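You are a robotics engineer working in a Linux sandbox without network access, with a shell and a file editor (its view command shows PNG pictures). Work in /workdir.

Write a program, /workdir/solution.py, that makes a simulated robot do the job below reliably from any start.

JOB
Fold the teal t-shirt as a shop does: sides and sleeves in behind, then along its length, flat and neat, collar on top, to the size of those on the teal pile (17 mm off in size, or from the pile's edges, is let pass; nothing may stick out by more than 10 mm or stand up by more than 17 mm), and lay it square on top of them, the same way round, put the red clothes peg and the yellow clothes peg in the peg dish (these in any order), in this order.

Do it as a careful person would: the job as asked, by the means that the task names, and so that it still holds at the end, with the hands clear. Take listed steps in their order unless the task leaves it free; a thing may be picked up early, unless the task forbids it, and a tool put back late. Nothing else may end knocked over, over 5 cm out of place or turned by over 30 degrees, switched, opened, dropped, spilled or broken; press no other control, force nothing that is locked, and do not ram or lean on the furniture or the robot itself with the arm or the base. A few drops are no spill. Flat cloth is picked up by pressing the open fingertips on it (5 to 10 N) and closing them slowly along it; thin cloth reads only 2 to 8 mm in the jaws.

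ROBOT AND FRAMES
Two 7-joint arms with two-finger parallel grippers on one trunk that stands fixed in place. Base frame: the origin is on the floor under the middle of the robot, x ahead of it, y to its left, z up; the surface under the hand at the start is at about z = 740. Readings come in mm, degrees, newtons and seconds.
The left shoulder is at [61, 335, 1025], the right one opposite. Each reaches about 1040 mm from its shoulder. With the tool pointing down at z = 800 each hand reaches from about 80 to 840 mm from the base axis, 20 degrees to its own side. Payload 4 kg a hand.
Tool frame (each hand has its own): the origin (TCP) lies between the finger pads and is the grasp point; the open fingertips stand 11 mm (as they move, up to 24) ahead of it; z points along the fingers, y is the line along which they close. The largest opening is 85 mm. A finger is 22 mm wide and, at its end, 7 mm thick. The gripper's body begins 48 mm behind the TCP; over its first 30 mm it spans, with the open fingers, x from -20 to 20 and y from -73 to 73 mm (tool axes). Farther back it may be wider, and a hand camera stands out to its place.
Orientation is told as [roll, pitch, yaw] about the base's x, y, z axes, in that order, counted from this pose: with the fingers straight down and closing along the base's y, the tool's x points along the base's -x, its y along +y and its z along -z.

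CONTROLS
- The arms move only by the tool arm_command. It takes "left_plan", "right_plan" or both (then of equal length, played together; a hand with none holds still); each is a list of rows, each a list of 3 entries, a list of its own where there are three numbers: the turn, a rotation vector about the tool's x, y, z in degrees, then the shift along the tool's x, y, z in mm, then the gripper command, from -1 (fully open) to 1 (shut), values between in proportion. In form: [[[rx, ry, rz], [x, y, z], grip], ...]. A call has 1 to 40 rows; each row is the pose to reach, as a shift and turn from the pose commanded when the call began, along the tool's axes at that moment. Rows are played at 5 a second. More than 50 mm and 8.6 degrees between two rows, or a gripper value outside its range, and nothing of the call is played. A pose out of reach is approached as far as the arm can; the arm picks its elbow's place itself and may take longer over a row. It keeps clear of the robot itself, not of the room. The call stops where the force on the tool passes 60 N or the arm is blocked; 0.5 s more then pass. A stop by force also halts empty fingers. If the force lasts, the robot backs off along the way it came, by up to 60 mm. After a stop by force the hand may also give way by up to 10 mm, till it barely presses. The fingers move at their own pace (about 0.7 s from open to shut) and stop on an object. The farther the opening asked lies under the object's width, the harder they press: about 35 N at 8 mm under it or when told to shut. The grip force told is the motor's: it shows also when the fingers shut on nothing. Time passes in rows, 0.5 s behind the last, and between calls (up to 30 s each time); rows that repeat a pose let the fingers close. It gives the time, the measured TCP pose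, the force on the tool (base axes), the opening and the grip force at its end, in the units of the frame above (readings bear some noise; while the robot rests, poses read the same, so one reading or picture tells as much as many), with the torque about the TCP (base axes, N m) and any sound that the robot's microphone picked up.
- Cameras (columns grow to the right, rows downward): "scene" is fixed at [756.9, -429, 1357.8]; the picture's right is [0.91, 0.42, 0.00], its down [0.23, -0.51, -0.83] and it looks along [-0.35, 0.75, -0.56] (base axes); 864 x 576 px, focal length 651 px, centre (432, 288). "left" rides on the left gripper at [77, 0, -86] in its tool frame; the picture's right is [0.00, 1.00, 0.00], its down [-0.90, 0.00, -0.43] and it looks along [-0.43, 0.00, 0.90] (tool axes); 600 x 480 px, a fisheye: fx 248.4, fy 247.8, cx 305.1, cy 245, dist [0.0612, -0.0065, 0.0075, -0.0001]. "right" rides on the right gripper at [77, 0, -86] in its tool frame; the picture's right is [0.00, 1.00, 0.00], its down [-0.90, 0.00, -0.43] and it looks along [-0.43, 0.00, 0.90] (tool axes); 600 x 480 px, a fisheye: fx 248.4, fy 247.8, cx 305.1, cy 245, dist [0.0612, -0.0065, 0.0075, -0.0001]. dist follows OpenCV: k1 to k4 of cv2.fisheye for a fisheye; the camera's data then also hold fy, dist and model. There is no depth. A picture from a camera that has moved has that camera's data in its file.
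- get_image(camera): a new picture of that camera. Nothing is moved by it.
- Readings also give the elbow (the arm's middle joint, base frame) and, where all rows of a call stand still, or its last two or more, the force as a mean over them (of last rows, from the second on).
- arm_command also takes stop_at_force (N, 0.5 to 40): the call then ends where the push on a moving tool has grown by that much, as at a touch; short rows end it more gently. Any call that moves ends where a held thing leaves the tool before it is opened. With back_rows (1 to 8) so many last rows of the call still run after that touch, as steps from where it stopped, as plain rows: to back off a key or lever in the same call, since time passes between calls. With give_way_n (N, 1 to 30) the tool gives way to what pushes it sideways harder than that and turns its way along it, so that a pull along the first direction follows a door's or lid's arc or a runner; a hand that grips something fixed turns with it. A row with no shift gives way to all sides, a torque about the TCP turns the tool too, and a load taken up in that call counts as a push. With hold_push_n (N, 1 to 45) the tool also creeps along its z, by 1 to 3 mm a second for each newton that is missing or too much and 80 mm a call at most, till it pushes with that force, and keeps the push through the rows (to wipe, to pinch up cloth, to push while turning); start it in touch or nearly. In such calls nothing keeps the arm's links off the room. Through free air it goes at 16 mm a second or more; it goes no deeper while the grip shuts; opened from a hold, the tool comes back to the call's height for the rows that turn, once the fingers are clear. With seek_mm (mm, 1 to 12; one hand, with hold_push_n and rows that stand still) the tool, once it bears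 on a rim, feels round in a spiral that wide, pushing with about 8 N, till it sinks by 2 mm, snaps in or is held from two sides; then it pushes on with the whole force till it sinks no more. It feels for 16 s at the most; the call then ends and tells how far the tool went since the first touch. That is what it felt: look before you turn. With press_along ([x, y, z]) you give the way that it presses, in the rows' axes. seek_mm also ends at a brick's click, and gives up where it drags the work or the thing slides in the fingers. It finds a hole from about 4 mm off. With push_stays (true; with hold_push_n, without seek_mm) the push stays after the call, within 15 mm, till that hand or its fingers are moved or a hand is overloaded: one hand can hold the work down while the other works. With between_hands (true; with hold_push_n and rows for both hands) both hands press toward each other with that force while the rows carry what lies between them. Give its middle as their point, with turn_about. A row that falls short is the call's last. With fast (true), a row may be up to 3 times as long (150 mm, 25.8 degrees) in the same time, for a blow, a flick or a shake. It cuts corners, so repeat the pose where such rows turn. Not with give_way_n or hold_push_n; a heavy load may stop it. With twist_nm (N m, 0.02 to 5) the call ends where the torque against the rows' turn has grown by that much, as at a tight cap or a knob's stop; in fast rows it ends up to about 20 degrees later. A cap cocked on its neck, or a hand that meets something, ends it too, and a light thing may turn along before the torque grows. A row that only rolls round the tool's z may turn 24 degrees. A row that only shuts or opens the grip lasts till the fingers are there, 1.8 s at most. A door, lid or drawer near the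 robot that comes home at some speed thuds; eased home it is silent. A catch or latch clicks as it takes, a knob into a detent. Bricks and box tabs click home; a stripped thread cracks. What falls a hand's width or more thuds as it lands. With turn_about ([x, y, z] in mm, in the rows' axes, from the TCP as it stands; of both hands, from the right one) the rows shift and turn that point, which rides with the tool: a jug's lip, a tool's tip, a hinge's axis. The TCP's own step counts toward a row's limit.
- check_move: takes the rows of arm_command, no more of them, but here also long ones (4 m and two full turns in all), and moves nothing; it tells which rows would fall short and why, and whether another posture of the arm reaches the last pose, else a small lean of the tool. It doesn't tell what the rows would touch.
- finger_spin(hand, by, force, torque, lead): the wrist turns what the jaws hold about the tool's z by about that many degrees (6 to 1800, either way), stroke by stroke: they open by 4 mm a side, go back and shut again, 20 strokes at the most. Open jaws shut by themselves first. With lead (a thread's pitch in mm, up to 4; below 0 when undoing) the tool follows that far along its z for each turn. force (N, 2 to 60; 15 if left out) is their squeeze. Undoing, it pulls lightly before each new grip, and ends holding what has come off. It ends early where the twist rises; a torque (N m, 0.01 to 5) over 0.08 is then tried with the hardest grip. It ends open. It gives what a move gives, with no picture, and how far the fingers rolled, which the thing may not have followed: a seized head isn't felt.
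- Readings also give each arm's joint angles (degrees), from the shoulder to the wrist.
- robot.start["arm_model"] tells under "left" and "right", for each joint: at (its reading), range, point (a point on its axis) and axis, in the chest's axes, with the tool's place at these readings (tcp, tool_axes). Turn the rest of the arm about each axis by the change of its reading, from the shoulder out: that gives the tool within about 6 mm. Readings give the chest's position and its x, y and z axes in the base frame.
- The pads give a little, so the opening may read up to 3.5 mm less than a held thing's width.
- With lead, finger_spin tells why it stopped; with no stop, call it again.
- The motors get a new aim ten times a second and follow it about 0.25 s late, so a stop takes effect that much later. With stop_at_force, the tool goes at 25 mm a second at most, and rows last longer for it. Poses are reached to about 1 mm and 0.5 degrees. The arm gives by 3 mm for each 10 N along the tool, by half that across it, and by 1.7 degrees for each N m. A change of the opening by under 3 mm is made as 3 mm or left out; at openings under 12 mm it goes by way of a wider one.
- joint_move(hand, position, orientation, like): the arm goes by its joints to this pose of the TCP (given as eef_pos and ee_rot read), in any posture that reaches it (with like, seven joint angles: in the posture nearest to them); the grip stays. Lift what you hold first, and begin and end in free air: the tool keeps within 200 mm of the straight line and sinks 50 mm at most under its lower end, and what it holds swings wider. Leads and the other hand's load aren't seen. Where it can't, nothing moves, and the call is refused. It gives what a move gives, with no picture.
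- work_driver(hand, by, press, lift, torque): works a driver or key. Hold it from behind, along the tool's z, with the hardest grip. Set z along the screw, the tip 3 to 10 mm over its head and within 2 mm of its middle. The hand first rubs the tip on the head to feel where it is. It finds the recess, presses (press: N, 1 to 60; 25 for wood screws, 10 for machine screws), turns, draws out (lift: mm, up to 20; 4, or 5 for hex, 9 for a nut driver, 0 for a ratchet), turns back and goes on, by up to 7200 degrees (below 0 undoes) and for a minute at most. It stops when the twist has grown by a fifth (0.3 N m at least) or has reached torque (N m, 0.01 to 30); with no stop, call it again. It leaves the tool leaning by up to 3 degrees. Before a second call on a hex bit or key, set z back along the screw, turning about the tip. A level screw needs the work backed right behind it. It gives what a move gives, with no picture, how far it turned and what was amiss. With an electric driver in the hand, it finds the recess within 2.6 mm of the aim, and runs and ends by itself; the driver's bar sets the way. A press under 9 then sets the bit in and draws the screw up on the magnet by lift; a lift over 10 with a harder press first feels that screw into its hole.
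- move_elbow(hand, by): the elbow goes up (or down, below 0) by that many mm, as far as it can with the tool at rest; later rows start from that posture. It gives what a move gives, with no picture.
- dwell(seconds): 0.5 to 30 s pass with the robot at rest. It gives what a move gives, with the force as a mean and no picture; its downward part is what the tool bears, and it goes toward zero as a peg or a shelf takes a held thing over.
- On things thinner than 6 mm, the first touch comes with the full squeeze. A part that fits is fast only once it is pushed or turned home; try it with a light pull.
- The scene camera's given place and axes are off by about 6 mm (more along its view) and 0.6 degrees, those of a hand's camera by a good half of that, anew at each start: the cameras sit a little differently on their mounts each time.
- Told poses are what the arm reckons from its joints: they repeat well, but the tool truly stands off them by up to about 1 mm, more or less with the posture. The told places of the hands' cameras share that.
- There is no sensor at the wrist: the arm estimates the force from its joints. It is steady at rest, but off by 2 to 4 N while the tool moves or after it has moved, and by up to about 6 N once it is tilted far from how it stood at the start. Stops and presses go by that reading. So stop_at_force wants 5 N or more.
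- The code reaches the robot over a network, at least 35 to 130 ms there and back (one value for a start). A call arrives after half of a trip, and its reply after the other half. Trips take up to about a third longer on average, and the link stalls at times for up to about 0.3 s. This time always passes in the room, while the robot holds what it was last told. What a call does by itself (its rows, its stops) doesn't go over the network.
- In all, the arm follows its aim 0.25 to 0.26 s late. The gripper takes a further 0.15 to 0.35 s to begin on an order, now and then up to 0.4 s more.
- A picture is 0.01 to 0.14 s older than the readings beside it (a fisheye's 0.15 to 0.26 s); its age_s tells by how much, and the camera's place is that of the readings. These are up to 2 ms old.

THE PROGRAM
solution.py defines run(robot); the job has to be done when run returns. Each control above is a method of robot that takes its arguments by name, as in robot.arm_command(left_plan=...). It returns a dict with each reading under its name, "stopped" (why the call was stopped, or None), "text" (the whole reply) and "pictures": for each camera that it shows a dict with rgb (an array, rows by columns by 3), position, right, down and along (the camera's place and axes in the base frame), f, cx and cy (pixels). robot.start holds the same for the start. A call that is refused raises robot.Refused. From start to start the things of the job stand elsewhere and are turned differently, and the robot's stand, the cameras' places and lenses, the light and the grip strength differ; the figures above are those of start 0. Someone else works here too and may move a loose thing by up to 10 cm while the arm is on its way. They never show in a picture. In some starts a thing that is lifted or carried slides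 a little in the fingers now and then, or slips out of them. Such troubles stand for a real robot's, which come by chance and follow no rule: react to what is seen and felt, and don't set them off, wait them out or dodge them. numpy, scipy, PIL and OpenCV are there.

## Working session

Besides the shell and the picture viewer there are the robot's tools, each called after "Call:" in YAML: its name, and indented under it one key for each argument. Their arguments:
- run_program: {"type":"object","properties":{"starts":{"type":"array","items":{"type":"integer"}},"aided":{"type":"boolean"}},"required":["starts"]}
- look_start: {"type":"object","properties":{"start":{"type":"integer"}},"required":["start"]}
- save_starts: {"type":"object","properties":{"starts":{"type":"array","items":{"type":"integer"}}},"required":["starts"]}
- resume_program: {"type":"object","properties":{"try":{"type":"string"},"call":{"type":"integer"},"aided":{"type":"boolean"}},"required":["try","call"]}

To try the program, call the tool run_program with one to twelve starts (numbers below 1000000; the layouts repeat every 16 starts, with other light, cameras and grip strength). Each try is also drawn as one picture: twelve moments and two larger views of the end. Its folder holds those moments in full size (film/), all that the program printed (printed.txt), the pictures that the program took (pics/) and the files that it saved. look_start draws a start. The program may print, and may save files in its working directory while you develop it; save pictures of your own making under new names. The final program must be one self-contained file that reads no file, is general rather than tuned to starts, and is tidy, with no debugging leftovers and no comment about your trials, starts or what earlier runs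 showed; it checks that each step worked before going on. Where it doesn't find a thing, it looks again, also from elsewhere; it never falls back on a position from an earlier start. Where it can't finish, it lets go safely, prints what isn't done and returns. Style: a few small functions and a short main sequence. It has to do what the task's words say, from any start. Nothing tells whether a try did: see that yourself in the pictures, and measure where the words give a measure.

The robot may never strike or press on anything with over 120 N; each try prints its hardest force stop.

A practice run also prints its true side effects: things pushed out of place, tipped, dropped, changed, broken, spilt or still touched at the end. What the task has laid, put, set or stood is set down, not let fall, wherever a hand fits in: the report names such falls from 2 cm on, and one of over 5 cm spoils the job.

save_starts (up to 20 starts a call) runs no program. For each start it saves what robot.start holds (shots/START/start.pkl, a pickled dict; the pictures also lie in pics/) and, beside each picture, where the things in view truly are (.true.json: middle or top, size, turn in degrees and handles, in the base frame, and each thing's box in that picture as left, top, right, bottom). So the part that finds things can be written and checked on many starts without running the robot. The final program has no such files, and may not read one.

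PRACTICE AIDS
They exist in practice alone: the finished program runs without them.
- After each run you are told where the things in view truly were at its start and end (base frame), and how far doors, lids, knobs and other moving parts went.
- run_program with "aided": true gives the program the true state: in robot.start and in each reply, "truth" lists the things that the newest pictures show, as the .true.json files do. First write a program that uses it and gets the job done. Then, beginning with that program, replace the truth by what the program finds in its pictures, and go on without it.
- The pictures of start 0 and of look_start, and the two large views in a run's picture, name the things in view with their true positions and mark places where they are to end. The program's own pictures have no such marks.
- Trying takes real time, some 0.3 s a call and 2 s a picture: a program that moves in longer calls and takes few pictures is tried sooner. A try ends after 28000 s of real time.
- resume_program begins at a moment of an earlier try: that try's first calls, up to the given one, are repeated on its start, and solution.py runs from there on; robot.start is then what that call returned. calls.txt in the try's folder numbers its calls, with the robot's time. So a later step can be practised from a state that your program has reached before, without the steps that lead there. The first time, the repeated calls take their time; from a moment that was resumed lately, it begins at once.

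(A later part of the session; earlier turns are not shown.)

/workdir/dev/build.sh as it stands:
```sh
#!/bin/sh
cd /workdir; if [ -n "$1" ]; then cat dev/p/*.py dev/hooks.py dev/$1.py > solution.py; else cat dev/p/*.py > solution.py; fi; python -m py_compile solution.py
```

```bash
cd /workdir; cat dev/hooks.py dev/e16.py; cat dev/mont.py; cat dev/dry.py
```

```text
# ================================================================ development hooks
import time as _time


def log(*a):
    with open("log.txt", "a") as f:
        print(*a, file=f)


def _r(v, n=0):
    return np.round(np.asarray(v, float), n).astype(int if n == 0 else float).tolist()


_send = Arms.send
def _logged_send(self, rows, **o):
    t0 = _time.time()
    ok = _send(self, rows, **o)
    r = self.reading
    for h, p in rows[-1].items():
        log("  %.1f" % r["clock"], h[0].upper(), "n%d" % len(rows), _r(p), "err %.1f" % size(tcp_of(p) - r[h + "_eef_pos"]), "w", r[h + "_grip_width"], "F", _r(r[h + "_force"]), "j", _r(r[h + "_joint angles"]), "real %.0f" % (_time.time() - t0))
    for line in r["text"].split("\n"):
        if line.strip() and not line.startswith(("clock", "left_", "right_", "chest")) and "joints allow" not in line:
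            log("     >", line[:260])
    if not ok:
        log("     !! NOT ARRIVED", r["stopped"])
    return ok
Arms.send = _logged_send


TRUTH = {}
class _Spy:
    def __init__(self, robot):
        self._robot = robot
    def __getattr__(self, name):
        return getattr(self._robot, name)
    def get_image(self, camera):
        r = self._robot.get_image(camera=camera)
        for t in r.get("truth") or []:
            if t["name"] == "teal t-shirt":
                TRUTH["shirt"] = {k: _r(t[k]) if k != "lies_open" else t[k] for k in ("own_corners", "neck", "lies_open", "top_z")}
        return r

_SHOTS = []
def _save():
    view, marks, label = _SHOTS[-1]
    im = np.uint8(np.clip(view.rgb * 225, 0, 255))[..., ::-1].copy()
    px = lambda p: np.int32(np.round((np.asarray(p) - view.corner) / view.cell))
    for kind, p, colour in marks:
        if kind == "line":
            cv2.polylines(im, [px(p)], True, colour, 1)
        else:
            cv2.circle(im, tuple(px(p).tolist()), 4, colour, 2)
    im = im.transpose(1, 0, 2)[::-1, ::-1].copy()
    cv2.putText(im, label, (im.shape[1] // 7, im.shape[0] // 6), 0, 0.55, (255, 0, 255), 2)
    cv2.imwrite("dbg_%02d.png" % len(_SHOTS), im)

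def _mark(kind, p, colour):
    if _SHOTS:
        _SHOTS[-1][1].append((kind, p, colour)); _save()

def _shot(view, label):
    del view.teal
    view.teal = None
    if _SHOTS:
        _SHOTS[-1] = None
    _SHOTS.append((view, [], label)); _save()

def _wrap(name, after=None, before=None):
    if name not in globals():
        return
    f = globals()[name]
    def g(*a, **k):
        if before:
            before(*a, **k)
        try:
            r = f(*a, **k)
        except Trouble as e:
            log("## TROUBLE in", name, e)
            raise
        if after:
            after(r, *a, **k)
        return r
    globals()[name] = g

def _step(name):
    _wrap(name, before=lambda arms, *a, **k: log("##", name, "t=%.0f" % arms.reading["clock"], _time.strftime("%H:%M")))

import copy as _copy
_cloth = View.cloth
def _logged_cloth(self, pile=None):
    r = _cloth(self, pile)
    if pile:
        _shot(_copy.copy(self), "%d" % (len(_SHOTS) + 1))
        log("## dbg", len(_SHOTS), TRUTH.get("shirt"))
        if r:
            _mark("line", r[0], (0, 255, 255))
    return r
View.cloth = _logged_cloth
_wrap("pinch", before=lambda arms, spots, *a, **k: [_mark("dot", p, (255, 0, 0) if h == "left" else (0, 0, 255)) for h, p in spots.items()])
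_wrap("fold_over", before=lambda arms, goals, *a, **k: [_mark("dot", p, (0, 200, 0)) for h, p in goals.items()])
_wrap("find_hem", after=lambda r, *a: r and (log("## hem", _r(r[0].origin), _r(r[0].heading), _r(r[1])), _mark("line", r[0].base([(0, r[1] / 2), (0, -r[1] / 2)]), (255, 0, 255))))
def _flat_info(r, room, cloth, hem, width):
    own = hem.own(cloth); length = -own[:, 0].min()
    log("## flat", bool(r), "length", _r(length), "body", _r([edges_between(own, a - 10, a + 10) for a in (-40, -130, -220)]), "neck", _r(edges_between(own, -length, 14 - length)), "chest", _r(edges_between(own, -350, -270)))
_wrap("flat_shirt", after=_flat_info)
_wrap("survey", after=lambda m, arms: log("## room near", _r(m.near), "left", _r(m.left), "pile", _r([*m.pile.frame.origin, m.pile.frame.heading, *m.pile[1:]], 1), "dish", _r([*m.dish.centre, m.dish.radius]), "hem", _r([*m.hem.origin, m.hem.heading]), "lane", _r(m.lane), "cam", _r(arms.camera_offset["right"], 1)))
for _n in ("take_both_ends", "take_new_tip", "lay_across", "lay_by_hem", "put_down", "pick_peg", "spread_shirt", "fold_sides", "fold_length", "lay_on_pile", "slide_pile", "put_peg_in_dish"):
    _step(_n)
_wrap("carry")


def run(robot):
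    arms = Arms(_Spy(robot))
    room = survey(arms)
    clear_pegs_away(arms, room)
    n = [0]
    def limit(*a, **k):
        n[0] += 1
        if n[0] > 5:
            raise SystemExit
    _wrap("find_hem", after=limit)
    try:
        spread_shirt(arms, room)
    except SystemExit:
        pass
    log("## end", arms.reading["clock"], _time.strftime("%H:%M"))
import sys,cv2,numpy as np
def mont(files,out,w=600,cols=3):
    ims=[]
    for f in files:
        im=cv2.imread(f) if isinstance(f,str) else f
        h=int(w*0.8)
        s=min(w/im.shape[1],h/im.shape[0]); im=cv2.resize(im,None,fx=s,fy=s,interpolation=cv2.INTER_AREA if s<1 else cv2.INTER_CUBIC)
        c=np.zeros((h,w,3),np.uint8); c[:im.shape[0],:im.shape[1]]=im[:h,:w]
        if isinstance(f,str): cv2.putText(c,f.split('/')[1][:14]+' '+f.split('/')[-1][:-4],(4,14),0,0.5,(255,0,255),1)
        ims.append(c)
    while len(ims)%cols: ims.append(np.zeros_like(ims[0]))
    cv2.imwrite(out,np.vstack([np.hstack(ims[i:i+cols]) for i in range(0,len(ims),cols)]))
if __name__=='__main__':
    mont(sys.argv[3:],'pics/m.png',int(sys.argv[1]),int(sys.argv[2]))
import sys,pickle,runpy,os,numpy as np
from scipy.spatial.transform import Rotation as Rot
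DOWN=np.diag([-1.,1,-1])
SH={"left":np.array([60.,333,1025]),"right":np.array([60.,-333,1025])}
class Fake:
    class Refused(Exception): pass
    def __init__(s,n=0):
        s.start=pickle.load(open(f'/workdir/shots/{n}/start.pkl','rb'))
        s.r=dict(s.start); s.n=0
        for h in SH:
            s.r[h+'_ee_rot']=[0,0,180]; s.r[h+'_joint angles']=[0]*7
        s.start=dict(s.r)
    def arm_command(s,left_plan=None,right_plan=None,**o):
        s.n+=1
        for h,plan in (("left",left_plan),("right",right_plan)):
            if plan is None: continue
            p0=np.array(s.r[h+'_eef_pos']); R0=Rot.from_euler('xyz',s.r[h+'_ee_rot'],degrees=True).as_matrix()@DOWN
            worst=None
            for rot,sh,g in plan:
                p=p0+R0@sh; R=R0@Rot.from_rotvec(rot,degrees=True).as_matrix()
                arm=p-309.5*R[:,2]-SH[h]; d=np.linalg.norm(arm)
                if not 270<d<724: worst=(p.round(),round(d))
                else:
                    al=arm/d; up=np.array([0,0,1.])-al[2]*al; b=np.arccos((d*d+314.4**2-420.8**2)/(2*d*314.4))
                    j6=np.degrees(np.arccos((np.cos(b)*al-np.sin(b)*up/np.linalg.norm(up))@R[:,2]))
                    if j6>113: worst=(p.round(),'j6',round(j6))
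            if worst: print('call',s.n,h,'reach',worst)
            s.r[h+'_eef_pos']=p.tolist(); s.r[h+'_ee_rot']=Rot.from_matrix(R@DOWN).as_euler('xyz',degrees=True).tolist()
            s.r[h+'_grip_width']=max(3,(1-g)*42.5)
        s.r.update(stopped=None,text='',clock=s.r['clock']+0.5+0.2*len(left_plan or right_plan))
        return dict(s.r)
    def get_image(s,camera): return dict(s.r,pictures=s.start['pictures'],truth=[])
    def dwell(s,seconds): return dict(s.r)
if __name__=='__main__':
    os.chdir('/tmp'); f=Fake(); runpy.run_path('/workdir/solution.py')['run'](f); print('dry ok',f.n,'calls',round(f.r['clock']),'s')
```

```bash
cd /workdir; dev/build.sh e16; cat > dev/lint.py <<'E'
import ast,sys,builtins
src=open('/workdir/solution.py').read(); t=ast.parse(src)
defs=set(dir(builtins))
for n in ast.walk(t):
    if isinstance(n,(ast.FunctionDef,ast.ClassDef)): defs.add(n.name)
    elif isinstance(n,ast.Name) and isinstance(n.ctx,ast.Store): defs.add(n.id)
    elif isinstance(n,ast.arg): defs.add(n.arg)
    elif isinstance(n,ast.alias): defs.add((n.asname or n.name).split('.')[0])
    elif isinstance(n,ast.ExceptHandler) and n.name: defs.add(n.name)
used={n.id for n in ast.walk(t) if isinstance(n,ast.Name) and isinstance(n.ctx,ast.Load)}
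print('undefined',used-defs)
attrs={n.attr for n in ast.walk(t) if isinstance(n,ast.Attribute)}
print('unused',[n.name for n in ast.walk(t) if isinstance(n,ast.FunctionDef) and n.name not in used|attrs and not n.name.startswith('_')])
E
python dev/lint.py
```

```text
undefined set()
unused ['depth_in', 'fold_over', 'put_peg_in_dish']
```

Call:
run_program:
  starts: [0,1,4,7,8,13]
  aided: true

```text
start 0: the program ran to its end; ended at 262 s after 88 calls; force stops 0; side effects: none; picture: runs/025_start0/film.png
truly, at the start (base frame, mm): teal t-shirt middle [601.0, -22.0, 766.0], its own corners (two of the hem, then the upper outer ends) [[615.0, -34.0, 741.0], [604.0, 31.0, 741.0], [597.0, 73.0, 745.0], [636.0, -114.0, 741.0]], the middle of its top edge [642.0, 86.0, 741.0], 24% lying open; clothes peg middle [497.0, 387.0, 747.0], turned -79.0 degrees; dish top [694.0, 419.0, 747.0], turned -52.0 degrees; clothes peg middle [419.0, 441.0, 747.0], turned 128.0 degrees
truly, at the end (base frame, mm): teal t-shirt middle [624.0, 172.0, 749.0], its own corners (two of the hem, then the upper outer ends) [[491.0, -50.0, 747.0], [790.0, -6.0, 761.0], [814.0, 259.0, 763.0], [387.0, 275.0, 747.0]], the middle of its top edge [609.0, 280.0, 743.0], 74% lying open; clothes peg middle [497.0, 387.0, 747.0], turned -79.0 degrees; dish top [694.0, 419.0, 747.0], turned -52.0 degrees; clothes peg middle [419.0, 441.0, 747.0], turned 128.0 degrees; peg dish middle [694.0, 419.0, 761.0], turned -52.0 degrees

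start 1: the program ran to its end; ended at 267 s after 88 calls; force stops 0; side effects: none; picture: runs/025_start1/film.png
truly, at the start (base frame, mm): teal t-shirt middle [646.0, -252.0, 766.0], its own corners (two of the hem, then the upper outer ends) [[665.0, -251.0, 741.0], [611.0, -212.0, 741.0], [576.0, -188.0, 745.0], [736.0, -292.0, 741.0]], the middle of its top edge [599.0, -147.0, 741.0], 24% lying open; clothes peg middle [550.0, -60.0, 747.0], turned -25.0 degrees; dish top [741.0, 118.0, 747.0], turned -108.0 degrees; clothes peg middle [525.0, 164.0, 747.0], turned -98.0 degrees; peg dish middle [741.0, 118.0, 761.0], turned -108.0 degrees; folded teal t-shirt middle [616.0, -579.0, 792.0], turned -71.0 degrees; folded teal t-shirt middle [620.0, -574.0, 771.0], turned -70.0 degrees; folded teal t-shirt middle [617.0, -580.0, 750.0], turned -73.0 degrees
truly, at the end (base frame, mm): teal t-shirt middle [591.0, 175.0, 754.0], its own corners (two of the hem, then the upper outer ends) [[737.0, 51.0, 752.0], [853.0, 232.0, 755.0], [602.0, 43.0, 753.0], [425.0, 131.0, 745.0]], the middle of its top edge [416.0, 222.0, 751.0], 52% lying open; clothes peg middle [625.0, -73.0, 747.0], turned -21.0 degrees; dish top [741.0, 117.0, 747.0], turned -108.0 degrees; clothes peg middle [599.0, 86.0, 747.0], turned -71.0 degrees; peg dish middle [741.0, 117.0, 761.0], turned -108.0 degrees

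start 4: the program ran to its end; ended at 292 s after 122 calls; force stops 0; side effects: none; picture: runs/025_start4/film.png
truly, at the start (base frame, mm): teal t-shirt middle [549.0, -172.0, 766.0], its own corners (two of the hem, then the upper outer ends) [[568.0, -171.0, 741.0], [516.0, -130.0, 741.0], [483.0, -104.0, 745.0], [638.0, -216.0, 741.0]], the middle of its top edge [507.0, -65.0, 741.0], 24% lying open; clothes peg middle [395.0, 103.0, 747.0], turned 13.0 degrees; dish top [608.0, 227.0, 747.0], turned -107.0 degrees; clothes peg middle [408.0, 193.0, 747.0], turned 41.0 degrees; peg dish middle [608.0, 227.0, 761.0], turned -107.0 degrees
truly, at the end (base frame, mm): teal t-shirt middle [548.0, -128.0, 750.0], its own corners (two of the hem, then the upper outer ends) [[643.0, -31.0, 769.0], [444.0, 82.0, 745.0], [320.0, -221.0, 757.0], [769.0, -194.0, 752.0]], the middle of its top edge [529.0, -177.0, 746.0], 60% lying open; clothes peg middle [366.0, 301.0, 747.0], turned 0.0 degrees; dish top [608.0, 227.0, 747.0], turned -107.0 degrees; clothes peg middle [475.0, 291.0, 747.0], turned 1.0 degrees; peg dish middle [608.0, 227.0, 761.0], turned -107.0 degrees

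start 7: the program ran to its end; ended at 183 s after 80 calls; force stops 0; side effects: none; picture: runs/025_start7/film.png
truly, at the start (base frame, mm): teal t-shirt middle [392.0, 24.0, 766.0], its own corners (two of the hem, then the upper outer ends) [[411.0, 24.0, 741.0], [358.0, 65.0, 741.0], [324.0, 90.0, 745.0], [481.0, -19.0, 741.0]], the middle of its top edge [348.0, 130.0, 741.0], 24% lying open; clothes peg middle [343.0, 257.0, 747.0], turned 159.0 degrees; dish top [588.0, 356.0, 747.0], turned -92.0 degrees; clothes peg middle [329.0, 536.0, 747.0], turned 33.0 degrees; peg dish middle [588.0, 356.0, 761.0], turned -92.0 degrees
truly, at the end (base frame, mm): teal t-shirt middle [533.0, 16.0, 745.0], its own corners (two of the hem, then the upper outer ends) [[750.0, 180.0, 743.0], [744.0, -135.0, 741.0], [457.0, -151.0, 741.0], [430.0, 206.0, 741.0]], the middle of its top edge [336.0, 6.0, 742.0], 92% lying open; clothes peg middle [365.0, 343.0, 747.0], turned -180.0 degrees; dish top [588.0, 356.0, 747.0], turned -92.0 degrees; clothes peg middle [329.0, 536.0, 747.0], turned 33.0 degrees; peg dish middle [588.0, 356.0, 761.0], turned -92.0 degrees

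start 8: the program ran to its end; ended at 219 s after 91 calls; force stops 0; side effects: none; picture: runs/025_start8/film.png
truly, at the start (base frame, mm): teal t-shirt middle [532.0, -43.0, 766.0], its own corners (two of the hem, then the upper outer ends) [[550.0, -50.0, 741.0], [516.0, 8.0, 741.0], [493.0, 43.0, 745.0], [599.0, -116.0, 741.0]], the middle of its top edge [531.0, 72.0, 741.0], 24% lying open; clothes peg middle [421.0, 323.0, 747.0], turned 107.0 degrees; dish top [653.0, 372.0, 747.0], turned -75.0 degrees; clothes peg middle [449.0, 419.0, 747.0], turned 172.0 degrees; folded teal t-shirt middle [612.0, -251.0, 792.0], turned -95.0 degrees
truly, at the end (base frame, mm): teal t-shirt middle [532.0, 93.0, 745.0], its own corners (two of the hem, then the upper outer ends) [[768.0, 212.0, 748.0], [739.0, -81.0, 742.0], [402.0, -46.0, 741.0], [462.0, 256.0, 741.0]], the middle of its top edge [337.0, 108.0, 742.0], 90% lying open; clothes peg middle [348.0, 464.0, 747.0], turned 180.0 degrees; dish top [653.0, 372.0, 747.0], turned -75.0 degrees; clothes peg middle [449.0, 419.0, 747.0], turned 172.0 degrees; peg dish middle [653.0, 372.0, 761.0], turned -75.0 degrees

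start 13: the program ran to its end; ended at 154 s after 83 calls; force stops 0; side effects: none; picture: runs/025_start13/film.png
truly, at the start (base frame, mm): teal t-shirt middle [448.0, -93.0, 766.0], its own corners (two of the hem, then the upper outer ends) [[466.0, -101.0, 741.0], [435.0, -42.0, 741.0], [414.0, -5.0, 745.0], [511.0, -170.0, 741.0]], the middle of its top edge [453.0, 21.0, 741.0], 24% lying open; clothes peg middle [454.0, 168.0, 747.0], turned -66.0 degrees; dish top [575.0, 176.0, 747.0], turned -102.0 degrees; clothes peg middle [517.0, 357.0, 747.0], turned 8.0 degrees; peg dish middle [575.0, 176.0, 761.0], turned -102.0 degrees; folded teal t-shirt middle [547.0, -396.0, 792.0], turned -63.0 degrees; folded teal t-shirt middle [549.0, -394.0, 771.0], turned -62.0 degrees; folded teal t-shirt middle [548.0, -402.0, 750.0], turned -64.0 degrees
truly, at the end (base frame, mm): teal t-shirt middle [448.0, -93.0, 766.0], its own corners (two of the hem, then the upper outer ends) [[466.0, -101.0, 741.0], [435.0, -42.0, 741.0], [414.0, -5.0, 745.0], [511.0, -170.0, 741.0]], the middle of its top edge [453.0, 21.0, 741.0], 24% lying open; clothes peg middle [454.0, 168.0, 747.0], turned -66.0 degrees; dish top [575.0, 176.0, 747.0], turned -102.0 degrees; clothes peg middle [517.0, 357.0, 747.0], turned 8.0 degrees; peg dish middle [575.0, 176.0, 761.0], turned -102.0 degrees
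```

```bash
cd /workdir; for k in 0 1 4 7 8 13; do echo "=== $k"; grep -E '^##|!!' runs/025_start$k/log.txt | cut -c1-210; done
```

```text
=== 0
## room near 352 left 636 pile [571.2, -323.7, -23.8, 221.6, 182.0, 794.4] dish [687, 416, 67] hem [812, 86, 0] lane [-94, 276] cam [4.6, -2.1]
## spread_shirt t=33 20:57
## dbg 1 {'own_corners': [[615, -34, 741], [604, 31, 741], [597, 73, 745], [636, -114, 741]], 'neck': [642, 86, 741], 'lies_open': 0.24, 'top_z': 813}
## take_both_ends t=40 20:57
## dbg 2 {'own_corners': [[468, -38, 756], [480, 48, 744], [668, 21, 784], [715, -13, 741]], 'neck': [874, -5, 790], 'lies_open': 0.33, 'top_z': 800}
## lay_across t=82 21:03
## dbg 3 {'own_corners': [[444, 37, 752], [392, 252, 752], [597, 205, 766], [775, 21, 741]], 'neck': [810, 253, 746], 'lies_open': 0.62, 'top_z': 774}
## take_new_tip t=102 21:05
## lay_across t=114 21:06
## dbg 4 {'own_corners': [[680, 144, 743], [842, 255, 749], [732, -53, 753], [395, 266, 760]], 'neck': [486, 37, 748], 'lies_open': 0.69, 'top_z': 774}
## take_new_tip t=138 21:08
## lay_across t=149 21:08
## dbg 5 {'own_corners': [[784, -37, 741], [503, -28, 743], [403, 273, 741], [868, 256, 751]], 'neck': [629, 215, 743], 'lies_open': 0.75, 'top_z': 770}
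## hem [643, -43] -90 292
## flat False length 336 body [[-162, 152], [-161, 155], [-158, 163]] neck [-234, 6] chest [-246, 240]
## lay_by_hem t=172 21:10
     !! NOT ARRIVED None
## TROUBLE in carry the cloth was lost or an arm was stopped
## TROUBLE in lay_by_hem the cloth was lost or an arm was stopped
## put_down t=190 21:11
## dbg 6 {'own_corners': [[407, 228, 764], [373, -47, 779], [399, -67, 741], [437, 232, 766]], 'neck': [374, 101, 742], 'lies_open': 0.3, 'top_z': 802}
## dbg 7 {'own_corners': [[407, 228, 764], [373, -47, 779], [399, -67, 741], [437, 232, 766]], 'neck': [374, 101, 742], 'lies_open': 0.3, 'top_z': 802}
## take_both_ends t=202 21:12
## dbg 8 {'own_corners': [[496, 76, 742], [645, -47, 751], [863, -12, 785], [454, 52, 747]], 'neck': [654, 52, 764], 'lies_open': 0.35, 'top_z': 805}
## lay_across t=242 21:15
## dbg 9 {'own_corners': [[491, -50, 747], [790, -6, 761], [814, 259, 763], [387, 275, 747]], 'neck': [609, 280, 743], 'lies_open': 0.74, 'top_z': 786}
## hem [645, -29] -82 307
## end 262.3 21:16
=== 1
## room near 354 left 340 pile [615.6, -577.3, 19.0, 217.7, 179.0, 790.5] dish [742, 116, 69] hem [814, 83, 0] lane [-97, 273] cam [4.5, 1.8]
## spread_shirt t=33 20:57
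## dbg 1 {'own_corners': [[665, -251, 741], [611, -212, 741], [576, -188, 745], [736, -292, 741]], 'neck': [599, -147, 741], 'lies_open': 0.24, 'top_z': 813}
## dbg 2 {'own_corners': [[665, -251, 741], [611, -212, 741], [576, -188, 745], [736, -292, 741]], 'neck': [599, -147, 741], 'lies_open': 0.24, 'top_z': 813}
## take_both_ends t=43 20:57
## dbg 3 {'own_corners': [[600, 11, 742], [421, -13, 748], [442, 77, 747], [853, 6, 780]], 'neck': [684, 56, 742], 'lies_open': 0.38, 'top_z': 817}
## lay_across t=81 21:02
## dbg 4 {'own_corners': [[605, 87, 765], [385, 263, 745], [527, -12, 742], [819, 262, 755]], 'neck': [747, 110, 763], 'lies_open': 0.55, 'top_z': 795}
## take_new_tip t=102 21:04
## lay_across t=114 21:05
## dbg 5 {'own_corners': [[788, 3, 742], [497, -58, 750], [389, 252, 751], [813, 226, 755]], 'neck': [605, 128, 762], 'lies_open': 0.61, 'top_z': 799}
## hem [652, -28] -78 300
## flat False length 332 body [[-152, 164], [-151, 166], [-143, 224]] neck [-197, -159] chest [-197, -65]
## lay_by_hem t=135 21:07
## dbg 6 {'own_corners': [[812, 218, 741], [812, -78, 747], [496, -68, 745], [508, 242, 741]], 'neck': [409, 86, 742], 'lies_open': 0.85, 'top_z': 787}
## hem [812, 68] -1 290
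## flat False length 414 body [[-142, 142], [-142, 152], [-142, 163]] neck [-57, 71] chest [-178, 203]
## lay_by_hem t=172 21:10
## dbg 7 {'own_corners': [[814, 211, 742], [825, -66, 742], [514, -80, 746], [510, 229, 741]], 'neck': [412, 67, 742], 'lies_open': 0.87, 'top_z': 789}
## take_both_ends t=206 21:12
## dbg 8 {'own_corners': [[673, -75, 742], [881, -17, 795], [616, -49, 751], [486, 71, 741]], 'neck': [463, -65, 742], 'lies_open': 0.42, 'top_z': 807}
## lay_across t=248 21:15
## dbg 9 {'own_corners': [[737, 51, 752], [853, 232, 755], [602, 43, 753], [425, 131, 745]], 'neck': [416, 222, 751], 'lies_open': 0.52, 'top_z': 788}
## end 267.3 21:16
=== 4
## room near 256 left 444 pile [444.3, -519.2, -13.1, 218.9, 179.0, 791.8] dish [607, 233, 67] hem [750, -49, 0] lane [121, -239] cam [1.3, -1.8]
## pick_peg t=32 20:57
## pick_peg t=51 20:57
## spread_shirt t=71 20:58
## dbg 1 {'own_corners': [[568, -171, 741], [516, -130, 741], [483, -104, 745], [638, -216, 741]], 'neck': [507, -65, 741], 'lies_open': 0.24, 'top_z': 813}
## take_both_ends t=77 20:58
## dbg 2 {'own_corners': [[417, 35, 742], [413, 51, 756], [606, -4, 779], [629, 85, 743]], 'neck': [811, 39, 797], 'lies_open': 0.3, 'top_z': 798}
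## lay_across t=104 21:02
## dbg 3 {'own_corners': [[356, -125, 753], [337, -236, 750], [565, -162, 741], [660, 8, 744]], 'neck': [726, -213, 761], 'lies_open': 0.54, 'top_z': 779}
## take_new_tip t=128 21:04
## lay_across t=140 21:05
## dbg 4 {'own_corners': [[625, -112, 747], [725, -218, 752], [632, 101, 751], [341, -241, 752]], 'neck': [429, -15, 757], 'lies_open': 0.66, 'top_z': 780}
## hem [691, -51] 18 311
## flat False length 404 body [[-187, 162], [-150, 168], [-125, 157]] neck [-94, -54] chest [-107, 107]
## lay_by_hem t=165 21:08
## dbg 5 {'own_corners': [[747, -119, 751], [723, 57, 742], [414, 129, 743], [620, -288, 748]], 'neck': [426, -121, 746], 'lies_open': 0.76, 'top_z': 776}
## dbg 6 {'own_corners': [[747, -119, 751], [723, 57, 742], [414, 129, 743], [620, -288, 748]], 'neck': [426, -121, 746], 'lies_open': 0.76, 'top_z': 776}
## take_both_ends t=204 21:10
## dbg 7 {'own_corners': [[555, 22, 744], [455, 57, 752], [371, -27, 764], [798, 30, 791]], 'neck': [566, 43, 767], 'lies_open': 0.37, 'top_z': 800}
## lay_across t=239 21:13
## dbg 8 {'own_corners': [[684, 94, 749], [379, 66, 748], [320, -239, 757], [768, -225, 752]], 'neck': [528, -182, 756], 'lies_open': 0.79, 'top_z': 773}
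## dbg 9 {'own_corners': [[684, 94, 749], [379, 66, 748], [320, -239, 757], [768, -225, 752]], 'neck': [528, -182, 756], 'lies_open': 0.79, 'top_z': 773}
## hem [535, 81] -267 294
## flat False length 351 body [[-149, 159], [-155, 160], [-160, 159]] neck [95, 203] chest [-229, 232]
## lay_by_hem t=264 21:15
     !! NOT ARRIVED stopped in row 4 (left hand): the held thing left the tool; the commanded pose is now the measured one
## TROUBLE in carry the cloth was lost or an arm was stopped
## TROUBLE in lay_by_hem the cloth was lost or an arm was stopped
## put_down t=278 21:16
## dbg 10 {'own_corners': [[643, -31, 769], [444, 82, 745], [320, -221, 757], [769, -194, 752]], 'neck': [529, -177, 746], 'lies_open': 0.6, 'top_z': 798}
## dbg 11 {'own_corners': [[643, -31, 769], [444, 82, 745], [320, -221, 757], [769, -194, 752]], 'neck': [529, -177, 746], 'lies_open': 0.6, 'top_z': 798}
## end 292.2 21:17
=== 7
## room near 206 left 632 pile [452.9, -366.9, -5.8, 221.7, 183.0, 792.1] dish [589, 353, 68] hem [750, 23, 0] lane [-157, 213] cam [-1.2, 1.5]
## pick_peg t=32 20:57
## spread_shirt t=51 20:57
## dbg 1 {'own_corners': [[411, 24, 741], [358, 65, 741], [324, 90, 745], [481, -19, 741]], 'neck': [348, 130, 741], 'lies_open': 0.24, 'top_z': 813}
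## take_both_ends t=57 20:57
## dbg 2 {'own_corners': [[519, -75, 746], [352, -56, 743], [379, 10, 745], [789, -55, 772]], 'neck': [600, -14, 742], 'lies_open': 0.4, 'top_z': 808}
## lay_across t=92 21:02
## dbg 3 {'own_corners': [[541, 11, 749], [321, 199, 746], [447, -77, 744], [762, 199, 741]], 'neck': [693, 23, 742], 'lies_open': 0.59, 'top_z': 774}
## dbg 4 {'own_corners': [[541, 11, 749], [321, 199, 746], [447, -77, 744], [762, 199, 741]], 'neck': [693, 23, 742], 'lies_open': 0.59, 'top_z': 774}
## take_new_tip t=114 21:05
## lay_across t=123 21:05
## dbg 5 {'own_corners': [[742, -83, 742], [431, -119, 752], [323, 192, 748], [792, 182, 741]], 'neck': [561, 87, 746], 'lies_open': 0.69, 'top_z': 772}
## dbg 6 {'own_corners': [[742, -83, 742], [431, -119, 752], [323, 192, 748], [792, 182, 741]], 'neck': [561, 87, 746], 'lies_open': 0.69, 'top_z': 772}
## hem [590, -101] -83 312
## flat False length 327 body [[-155, 162], [-156, 164], [-155, 187]] neck [-235, -130] chest [-235, 240]
## lay_by_hem t=147 21:07
## dbg 7 {'own_corners': [[750, 180, 743], [744, -135, 741], [457, -151, 741], [430, 206, 741]], 'neck': [336, 6, 742], 'lies_open': 0.92, 'top_z': 772}
## hem [749, 25] 0 316
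## flat True length 430 body [[-162, 156], [-168, 154], [-172, 152]] neck [-78, 54] chest [-212, 206]
## end 182.5 21:09
=== 8
## room near 248 left 644 pile [613.8, -248.0, -5.9, 220.1, 182.0, 788.0] dish [653, 373, 69] hem [748, 75, -5] lane [-87, 268] cam [1.4, -1.5]
## pick_peg t=33 20:57
## spread_shirt t=53 20:57
## dbg 1 {'own_corners': [[550, -50, 741], [516, 8, 741], [493, 43, 745], [599, -116, 741]], 'neck': [531, 72, 741], 'lies_open': 0.24, 'top_z': 813}
## take_both_ends t=60 20:57
## dbg 2 {'own_corners': [[467, -74, 745], [505, 24, 746], [635, -3, 766], [678, 14, 741]], 'neck': [814, 7, 787], 'lies_open': 0.3, 'top_z': 811}
## lay_across t=93 21:01
## dbg 3 {'own_corners': [[311, 117, 742], [334, 214, 742], [640, 131, 741], [649, 21, 750]], 'neck': [688, 258, 754], 'lies_open': 0.5, 'top_z': 794}
## take_new_tip t=114 21:05
## lay_across t=124 21:05
## dbg 4 {'own_corners': [[663, 168, 742], [731, 197, 742], [625, -103, 754], [325, 259, 751]], 'neck': [406, 31, 742], 'lies_open': 0.78, 'top_z': 782}
## dbg 5 {'own_corners': [[663, 168, 742], [731, 197, 742], [625, -103, 754], [325, 259, 751]], 'neck': [406, 31, 742], 'lies_open': 0.78, 'top_z': 782}
## take_new_tip t=148 21:07
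## lay_across t=159 21:08
## dbg 6 {'own_corners': [[722, -37, 747], [425, -49, 750], [327, 271, 746], [788, 270, 741]], 'neck': [557, 231, 742], 'lies_open': 0.76, 'top_z': 776}
## dbg 7 {'own_corners': [[722, -37, 747], [425, -49, 750], [327, 271, 746], [788, 270, 741]], 'neck': [557, 231, 742], 'lies_open': 0.76, 'top_z': 776}
## hem [575, -41] -88 290
## flat False length 334 body [[-154, 147], [-155, 158], [-154, 161]] neck [-230, 22] chest [-232, 235]
## lay_by_hem t=183 21:10
## dbg 8 {'own_corners': [[768, 212, 748], [739, -81, 742], [402, -46, 741], [462, 256, 741]], 'neck': [337, 108, 742], 'lies_open': 0.9, 'top_z': 775}
## dbg 9 {'own_corners': [[768, 212, 748], [739, -81, 742], [402, -46, 741], [462, 256, 741]], 'neck': [337, 108, 742], 'lies_open': 0.9, 'top_z': 775}
## hem [752, 71] -8 301
## flat True length 425 body [[-157, 155], [-162, 155], [-167, 153]] neck [-82, 59] chest [-205, 179]
## end 219.1 21:12
=== 13
## room near 254 left 494 pile [547.6, -395.1, 27.0, 219.9, 181.0, 789.3] dish [579, 182, 68] hem [750, 150, 0] lane [-30, 340] cam [3.5, -1.4]
## spread_shirt t=31 20:57
## dbg 1 {'own_corners': [[466, -101, 741], [435, -42, 741], [414, -5, 745], [511, -170, 741]], 'neck': [453, 21, 741], 'lies_open': 0.24, 'top_z': 813}
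## dbg 2 {'own_corners': [[466, -101, 741], [435, -42, 741], [414, -5, 745], [511, -170, 741]], 'neck': [453, 21, 741], 'lies_open': 0.24, 'top_z': 813}
## take_both_ends t=40 20:57
     !! NOT ARRIVED None
     !! NOT ARRIVED None
## TROUBLE in pinch an arm could not get where it had to
## TROUBLE in take_both_ends an arm could not get where it had to
## put_down t=49 20:57
     !! NOT ARRIVED None
## dbg 3 {'own_corners': [[466, -101, 741], [435, -42, 741], [414, -5, 745], [511, -170, 741]], 'neck': [453, 21, 741], 'lies_open': 0.24, 'top_z': 813}
## dbg 4 {'own_corners': [[466, -101, 741], [435, -42, 741], [414, -5, 745], [511, -170, 741]], 'neck': [453, 21, 741], 'lies_open': 0.24, 'top_z': 813}
## take_both_ends t=62 20:57
     !! NOT ARRIVED None
     !! NOT ARRIVED None
## TROUBLE in pinch an arm could not get where it had to
## TROUBLE in take_both_ends an arm could not get where it had to
## put_down t=72 20:58
     !! NOT ARRIVED None
## dbg 5 {'own_corners': [[466, -101, 741], [435, -42, 741], [414, -5, 745], [511, -170, 741]], 'neck': [453, 21, 741], 'lies_open': 0.24, 'top_z': 813}
## dbg 6 {'own_corners': [[466, -101, 741], [435, -42, 741], [414, -5, 745], [511, -170, 741]], 'neck': [453, 21, 741], 'lies_open': 0.24, 'top_z': 813}
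## take_both_ends t=86 20:58
     !! NOT ARRIVED None
     !! NOT ARRIVED None
## TROUBLE in pinch the fingers missed the cloth
## TROUBLE in take_both_ends the fingers missed the cloth
## put_down t=97 20:58
## dbg 7 {'own_corners': [[466, -101, 741], [435, -42, 741], [414, -5, 745], [511, -170, 741]], 'neck': [453, 21, 741], 'lies_open': 0.24, 'top_z': 813}
## dbg 8 {'own_corners': [[466, -101, 741], [435, -42, 741], [414, -5, 745], [511, -170, 741]], 'neck': [453, 21, 741], 'lies_open': 0.24, 'top_z': 813}
## take_both_ends t=110 20:59
     !! NOT ARRIVED None
     !! NOT ARRIVED None
## TROUBLE in pinch an arm could not get where it had to
## TROUBLE in take_both_ends an arm could not get where it had to
## put_down t=119 20:59
     !! NOT ARRIVED None
## dbg 9 {'own_corners': [[466, -101, 741], [435, -42, 741], [414, -5, 745], [511, -170, 741]], 'neck': [453, 21, 741], 'lies_open': 0.24, 'top_z': 813}
## dbg 10 {'own_corners': [[466, -101, 741], [435, -42, 741], [414, -5, 745], [511, -170, 741]], 'neck': [453, 21, 741], 'lies_open': 0.24, 'top_z': 813}
## take_both_ends t=131 20:59
     !! NOT ARRIVED None
     !! NOT ARRIVED None
## TROUBLE in pinch an arm could not get where it had to
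## TROUBLE in take_both_ends an arm could not get where it had to
## put_down t=140 20:59
     !! NOT ARRIVED None
## dbg 11 {'own_corners': [[466, -101, 741], [435, -42, 741], [414, -5, 745], [511, -170, 741]], 'neck': [453, 21, 741], 'lies_open': 0.24, 'top_z': 813}
## dbg 12 {'own_corners': [[466, -101, 741], [435, -42, 741], [414, -5, 745], [511, -170, 741]], 'neck': [453, 21, 741], 'lies_open': 0.24, 'top_z': 813}
## end 154.1 21:00
```

```bash
cd /workdir; cat > dev/dm.py <<'E'
import sys,glob,cv2,numpy as np
# dm.py run k1 k2 ... : one row of overlays per start
run=sys.argv[1]; ks=sys.argv[2].split(','); w=int(sys.argv[3]) if len(sys.argv)>3 else 250
cols=int(sys.argv[4]) if len(sys.argv)>4 else 8
lo=int(sys.argv[5]) if len(sys.argv)>5 else 0
rows=[]
for k in ks:
    fs=sorted(glob.glob(f'/workdir/runs/{run}_start{k}/dbg_*.png'))[lo:]
    ims=[]
    for f in fs:
        im=cv2.imread(f); c=im.shape[0]//12; im=cv2.resize(im[c:-c,c:-c],(w,w),interpolation=cv2.INTER_AREA)
        cv2.putText(im,k,(w-35,18),0,0.55,(255,0,0),2); ims.append(im)
    while len(ims)%cols or not ims: ims.append(np.zeros((w,w,3),np.uint8))
    rows+=[np.hstack(ims[i:i+cols]) for i in range(0,len(ims),cols)]
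cv2.imwrite('/workdir/pics/m.png',np.vstack(rows))
E
python dev/dm.py 025 0,1,4,7,8,13 240 8
```

```text
(no output)
```

View /workdir/pics/m.png

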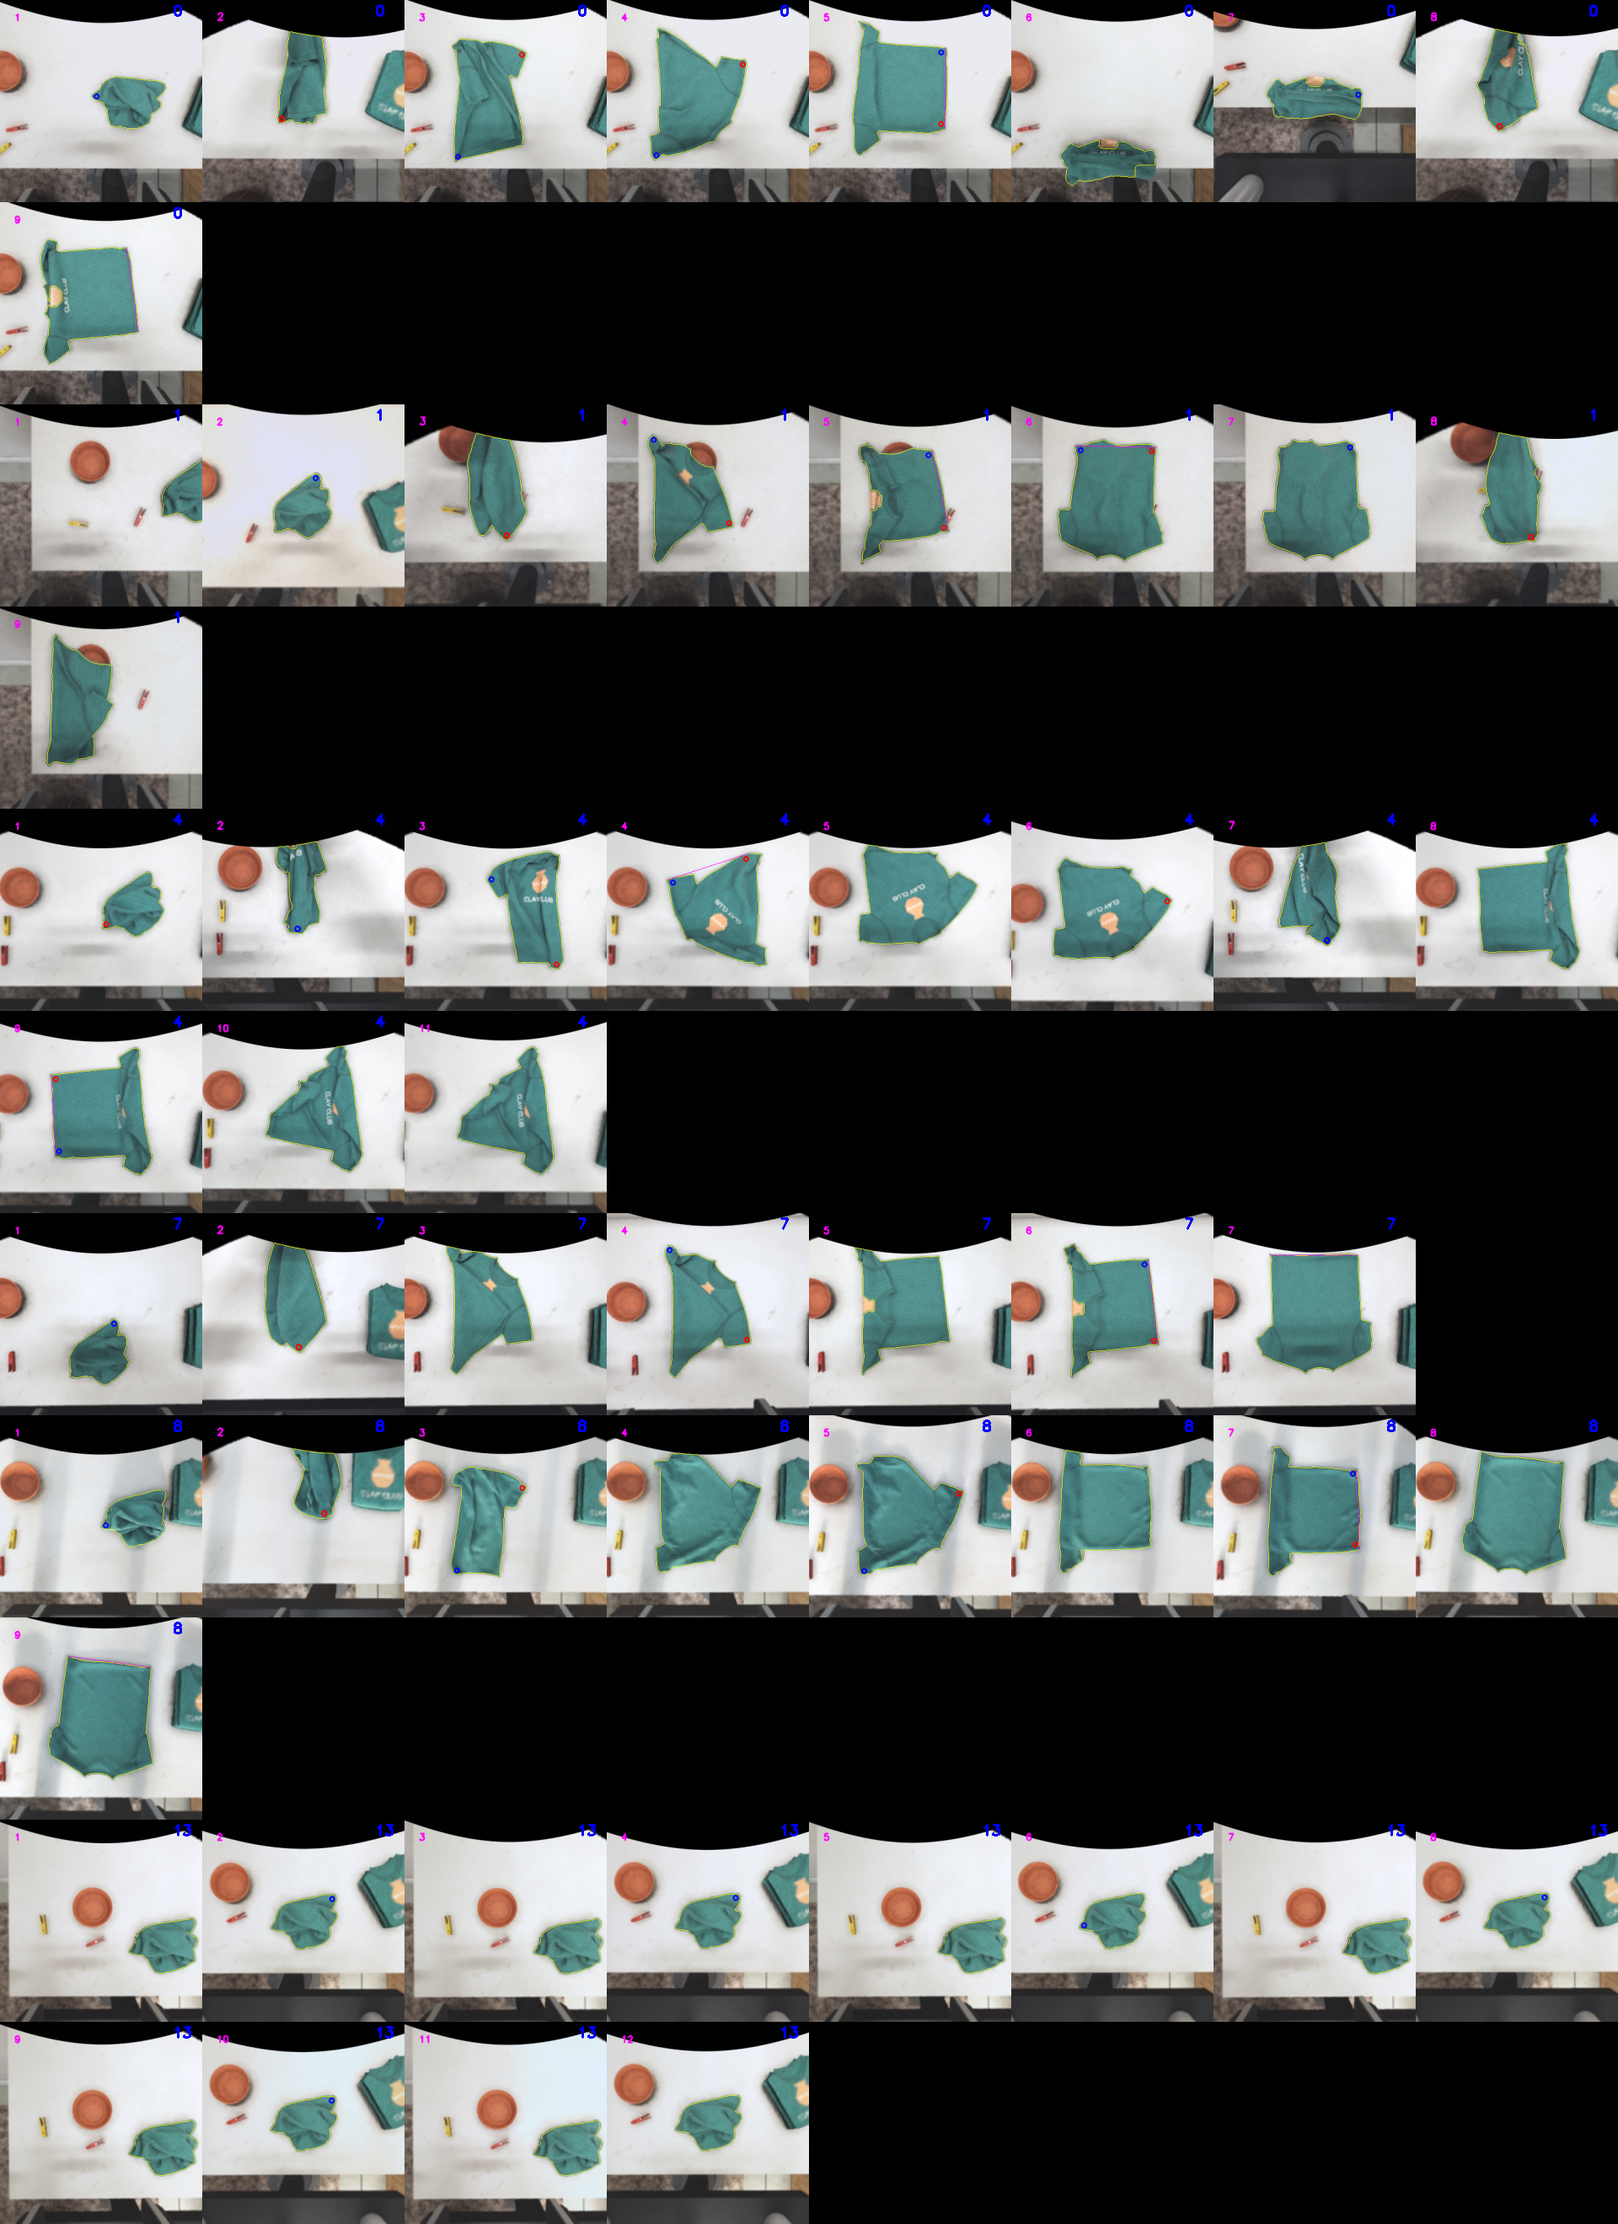

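```bash
cd /workdir; grep -B9 -A3 '!!' runs/025_start0/log.txt | cut -c1-260; echo; grep -m2 -B6 -A1 '!!' runs/025_start13/log.txt | cut -c1-300; echo; grep -B9 -A1 '!!' runs/025_start4/log.txt | cut -c1-260
```

```text
  177.6 L n18 [773, -29, 850, 113, 9, -28, 30, 0] err 2.7 w 29.5 F [1, 1, -4] j [12, 67, -21, 35, -5, 62, 52] real 5
  177.6 R n18 [513, -27, 850, 174, 3, 0, 30, -4] err 1.0 w 30.5 F [-2, -1, -1] j [8, 51, -54, 81, -135, -68, 107] real 5
  181.7 L n7 [773, -29, 738, 113, 9, -22, 0, -11] err 3.3 w 2.5 F [1, 2, 1] j [16, 76, -17, 31, -2, 58, 50] real 18
  181.7 R n7 [513, -27, 738, 174, 3, 0, 0, -2] err 4.9 w 3.2 F [-2, 1, 6] j [9, 60, -48, 86, -127, -56, 101] real 18
  185.2 L n14 [780, 156, 1270, 113, 42, -24, 0, -11] err 2.1 w 2.5 F [3, 1, -4] j [-1, 32, -19, 38, -4, 65, 56] real 15
  185.2 R n14 [508, 158, 1270, 174, 18, 30, 0, -2] err 1.2 w 3.2 F [0, -1, -2] j [26, 37, -65, 31, -139, -89, 114] real 15
  190.2 L n18 [362, 222, 1270, 204, 12, -6, 0, -11] err 34.0 w 2.5 F [2, 1, -1] j [8, 1, -6, 61, -2, 105, -32] real 21
  190.2 R n18 [362, -50, 1270, 264, 12, 12, 0, -2] err 17.1 w 3.2 F [-2, 0, 0] j [3, 33, -109, 52, -126, -118, 175] real 21
     > right hand out of reach, approached as far as the arm can: row 17 (row 17: joint 6, 7 at its end (1 is at the shoulder); short by 8.0 mm and 6.0 degrees)
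     !! NOT ARRIVED None
## TROUBLE in carry the cloth was lost or an arm was stopped
## TROUBLE in lay_by_hem the cloth was lost or an arm was stopped
## put_down t=190 21:11

  40.0 R n7 [343, -78, 1160, 180, 0, 0, 85, 0] err 0.7 w 85.1 F [-1, 1, 2] j [38, 9, -5, 74, 1, 97, -42] real 2
## dbg 2 {'own_corners': [[466, -101, 741], [435, -42, 741], [414, -5, 745], [511, -170, 741]], 'neck': [453, 21, 741], 'lies_open': 0.24, 'top_z': 813}
## take_both_ends t=40 20:57
  44.1 R n13 [380, -450, 1000, 180, 0, 0, 85, 0] err 1.4 w 85.1 F [-2, 1, 2] j [0, 7, 23, 106, -3, 67, 24] real 4
  47.7 L n17 [521, -183, 850, 132, 0, -6, 40, 0] err 227.5 w 40.3 F [-1, 1, 1] j [175, -63, 90, 86, 63, 91, -46] real 4
     > left hand out of reach, approached as far as the arm can: row 12 (row 12: joint 1 at its end (1 is at the shoulder); short by 9.0 mm and 1.0 degrees)
     !! NOT ARRIVED None
  49.0 L n6 [521, -183, 850, 132, 0, -6, 40, 0] err 228.4 w 78.4 F [-2, 1, -1] j [175, -63, 90, 86, 63, 91, -46] real 1
     > left hand out of reach, approached as far as the arm can: row 1 (row 1: joint 1 at its end (1 is at the shoulder); short by 37.0 mm and 2.0 degrees)
     !! NOT ARRIVED None
## TROUBLE in pinch an arm could not get where it had to

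## flat False length 351 body [[-149, 159], [-155, 160], [-160, 159]] neck [95, 203] chest [-229, 232]
## lay_by_hem t=264 21:15
  268.9 L n15 [405, 60, 850, 172, 9, -1, 30, -4] err 1.0 w 29.6 F [1, -1, 0] j [10, 33, -45, 110, 41, 46, -69] real 4
  268.9 R n15 [667, 72, 850, 254, 2, 12, 30, 0] err 0.7 w 29.9 F [0, 1, 0] j [20, 67, -41, 34, 30, 77, 33] real 4
  276.7 L n7 [405, 60, 738, 172, 9, -1, 0, -7] err 3.9 w 6.1 F [1, -1, 6] j [20, 43, -31, 115, 57, 30, -85] real 43
  276.7 R n7 [667, 72, 738, 254, 2, 6, 0, -4] err 3.9 w 5.5 F [0, 1, 7] j [24, 76, -36, 31, 33, 74, 32] real 43
  278.3 L n14 [408, -125, 1270, 172, 24, -24, 0, -7] err 415.8 w 0.0 F [-1, -1, -1] j [10, 32, -48, 105, 38, 50, -68] real 11
  278.3 R n14 [682, -112, 1270, 254, 30, 18, 0, -4] err 420.3 w 3.2 F [0, 0, 0] j [18, 64, -42, 36, 32, 79, 33] real 11
     > stopped in row 4 (left hand): the held thing left the tool; the commanded pose is now the measured one
     !! NOT ARRIVED stopped in row 4 (left hand): the held thing left the tool; the commanded pose is now the measured one
## TROUBLE in carry the cloth was lost or an arm was stopped
```

```bash
cd /workdir; for k in 0 1 4 7 8; do grep -h '  >' runs/025_start$k/log.txt | sed 's/[0-9.-]\+/N/g' | cut -c1-200; done | sort | uniq -c | sort -rn | head -20
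```

```text
      1      > stopped in row N (left hand): the held thing left the tool; the commanded pose is now the measured one
      1      > right hand out of reach, approached as far as the arm can: row N (row N: joint N, N at its end (N is at the shoulder); short by N mm and N degrees)
```

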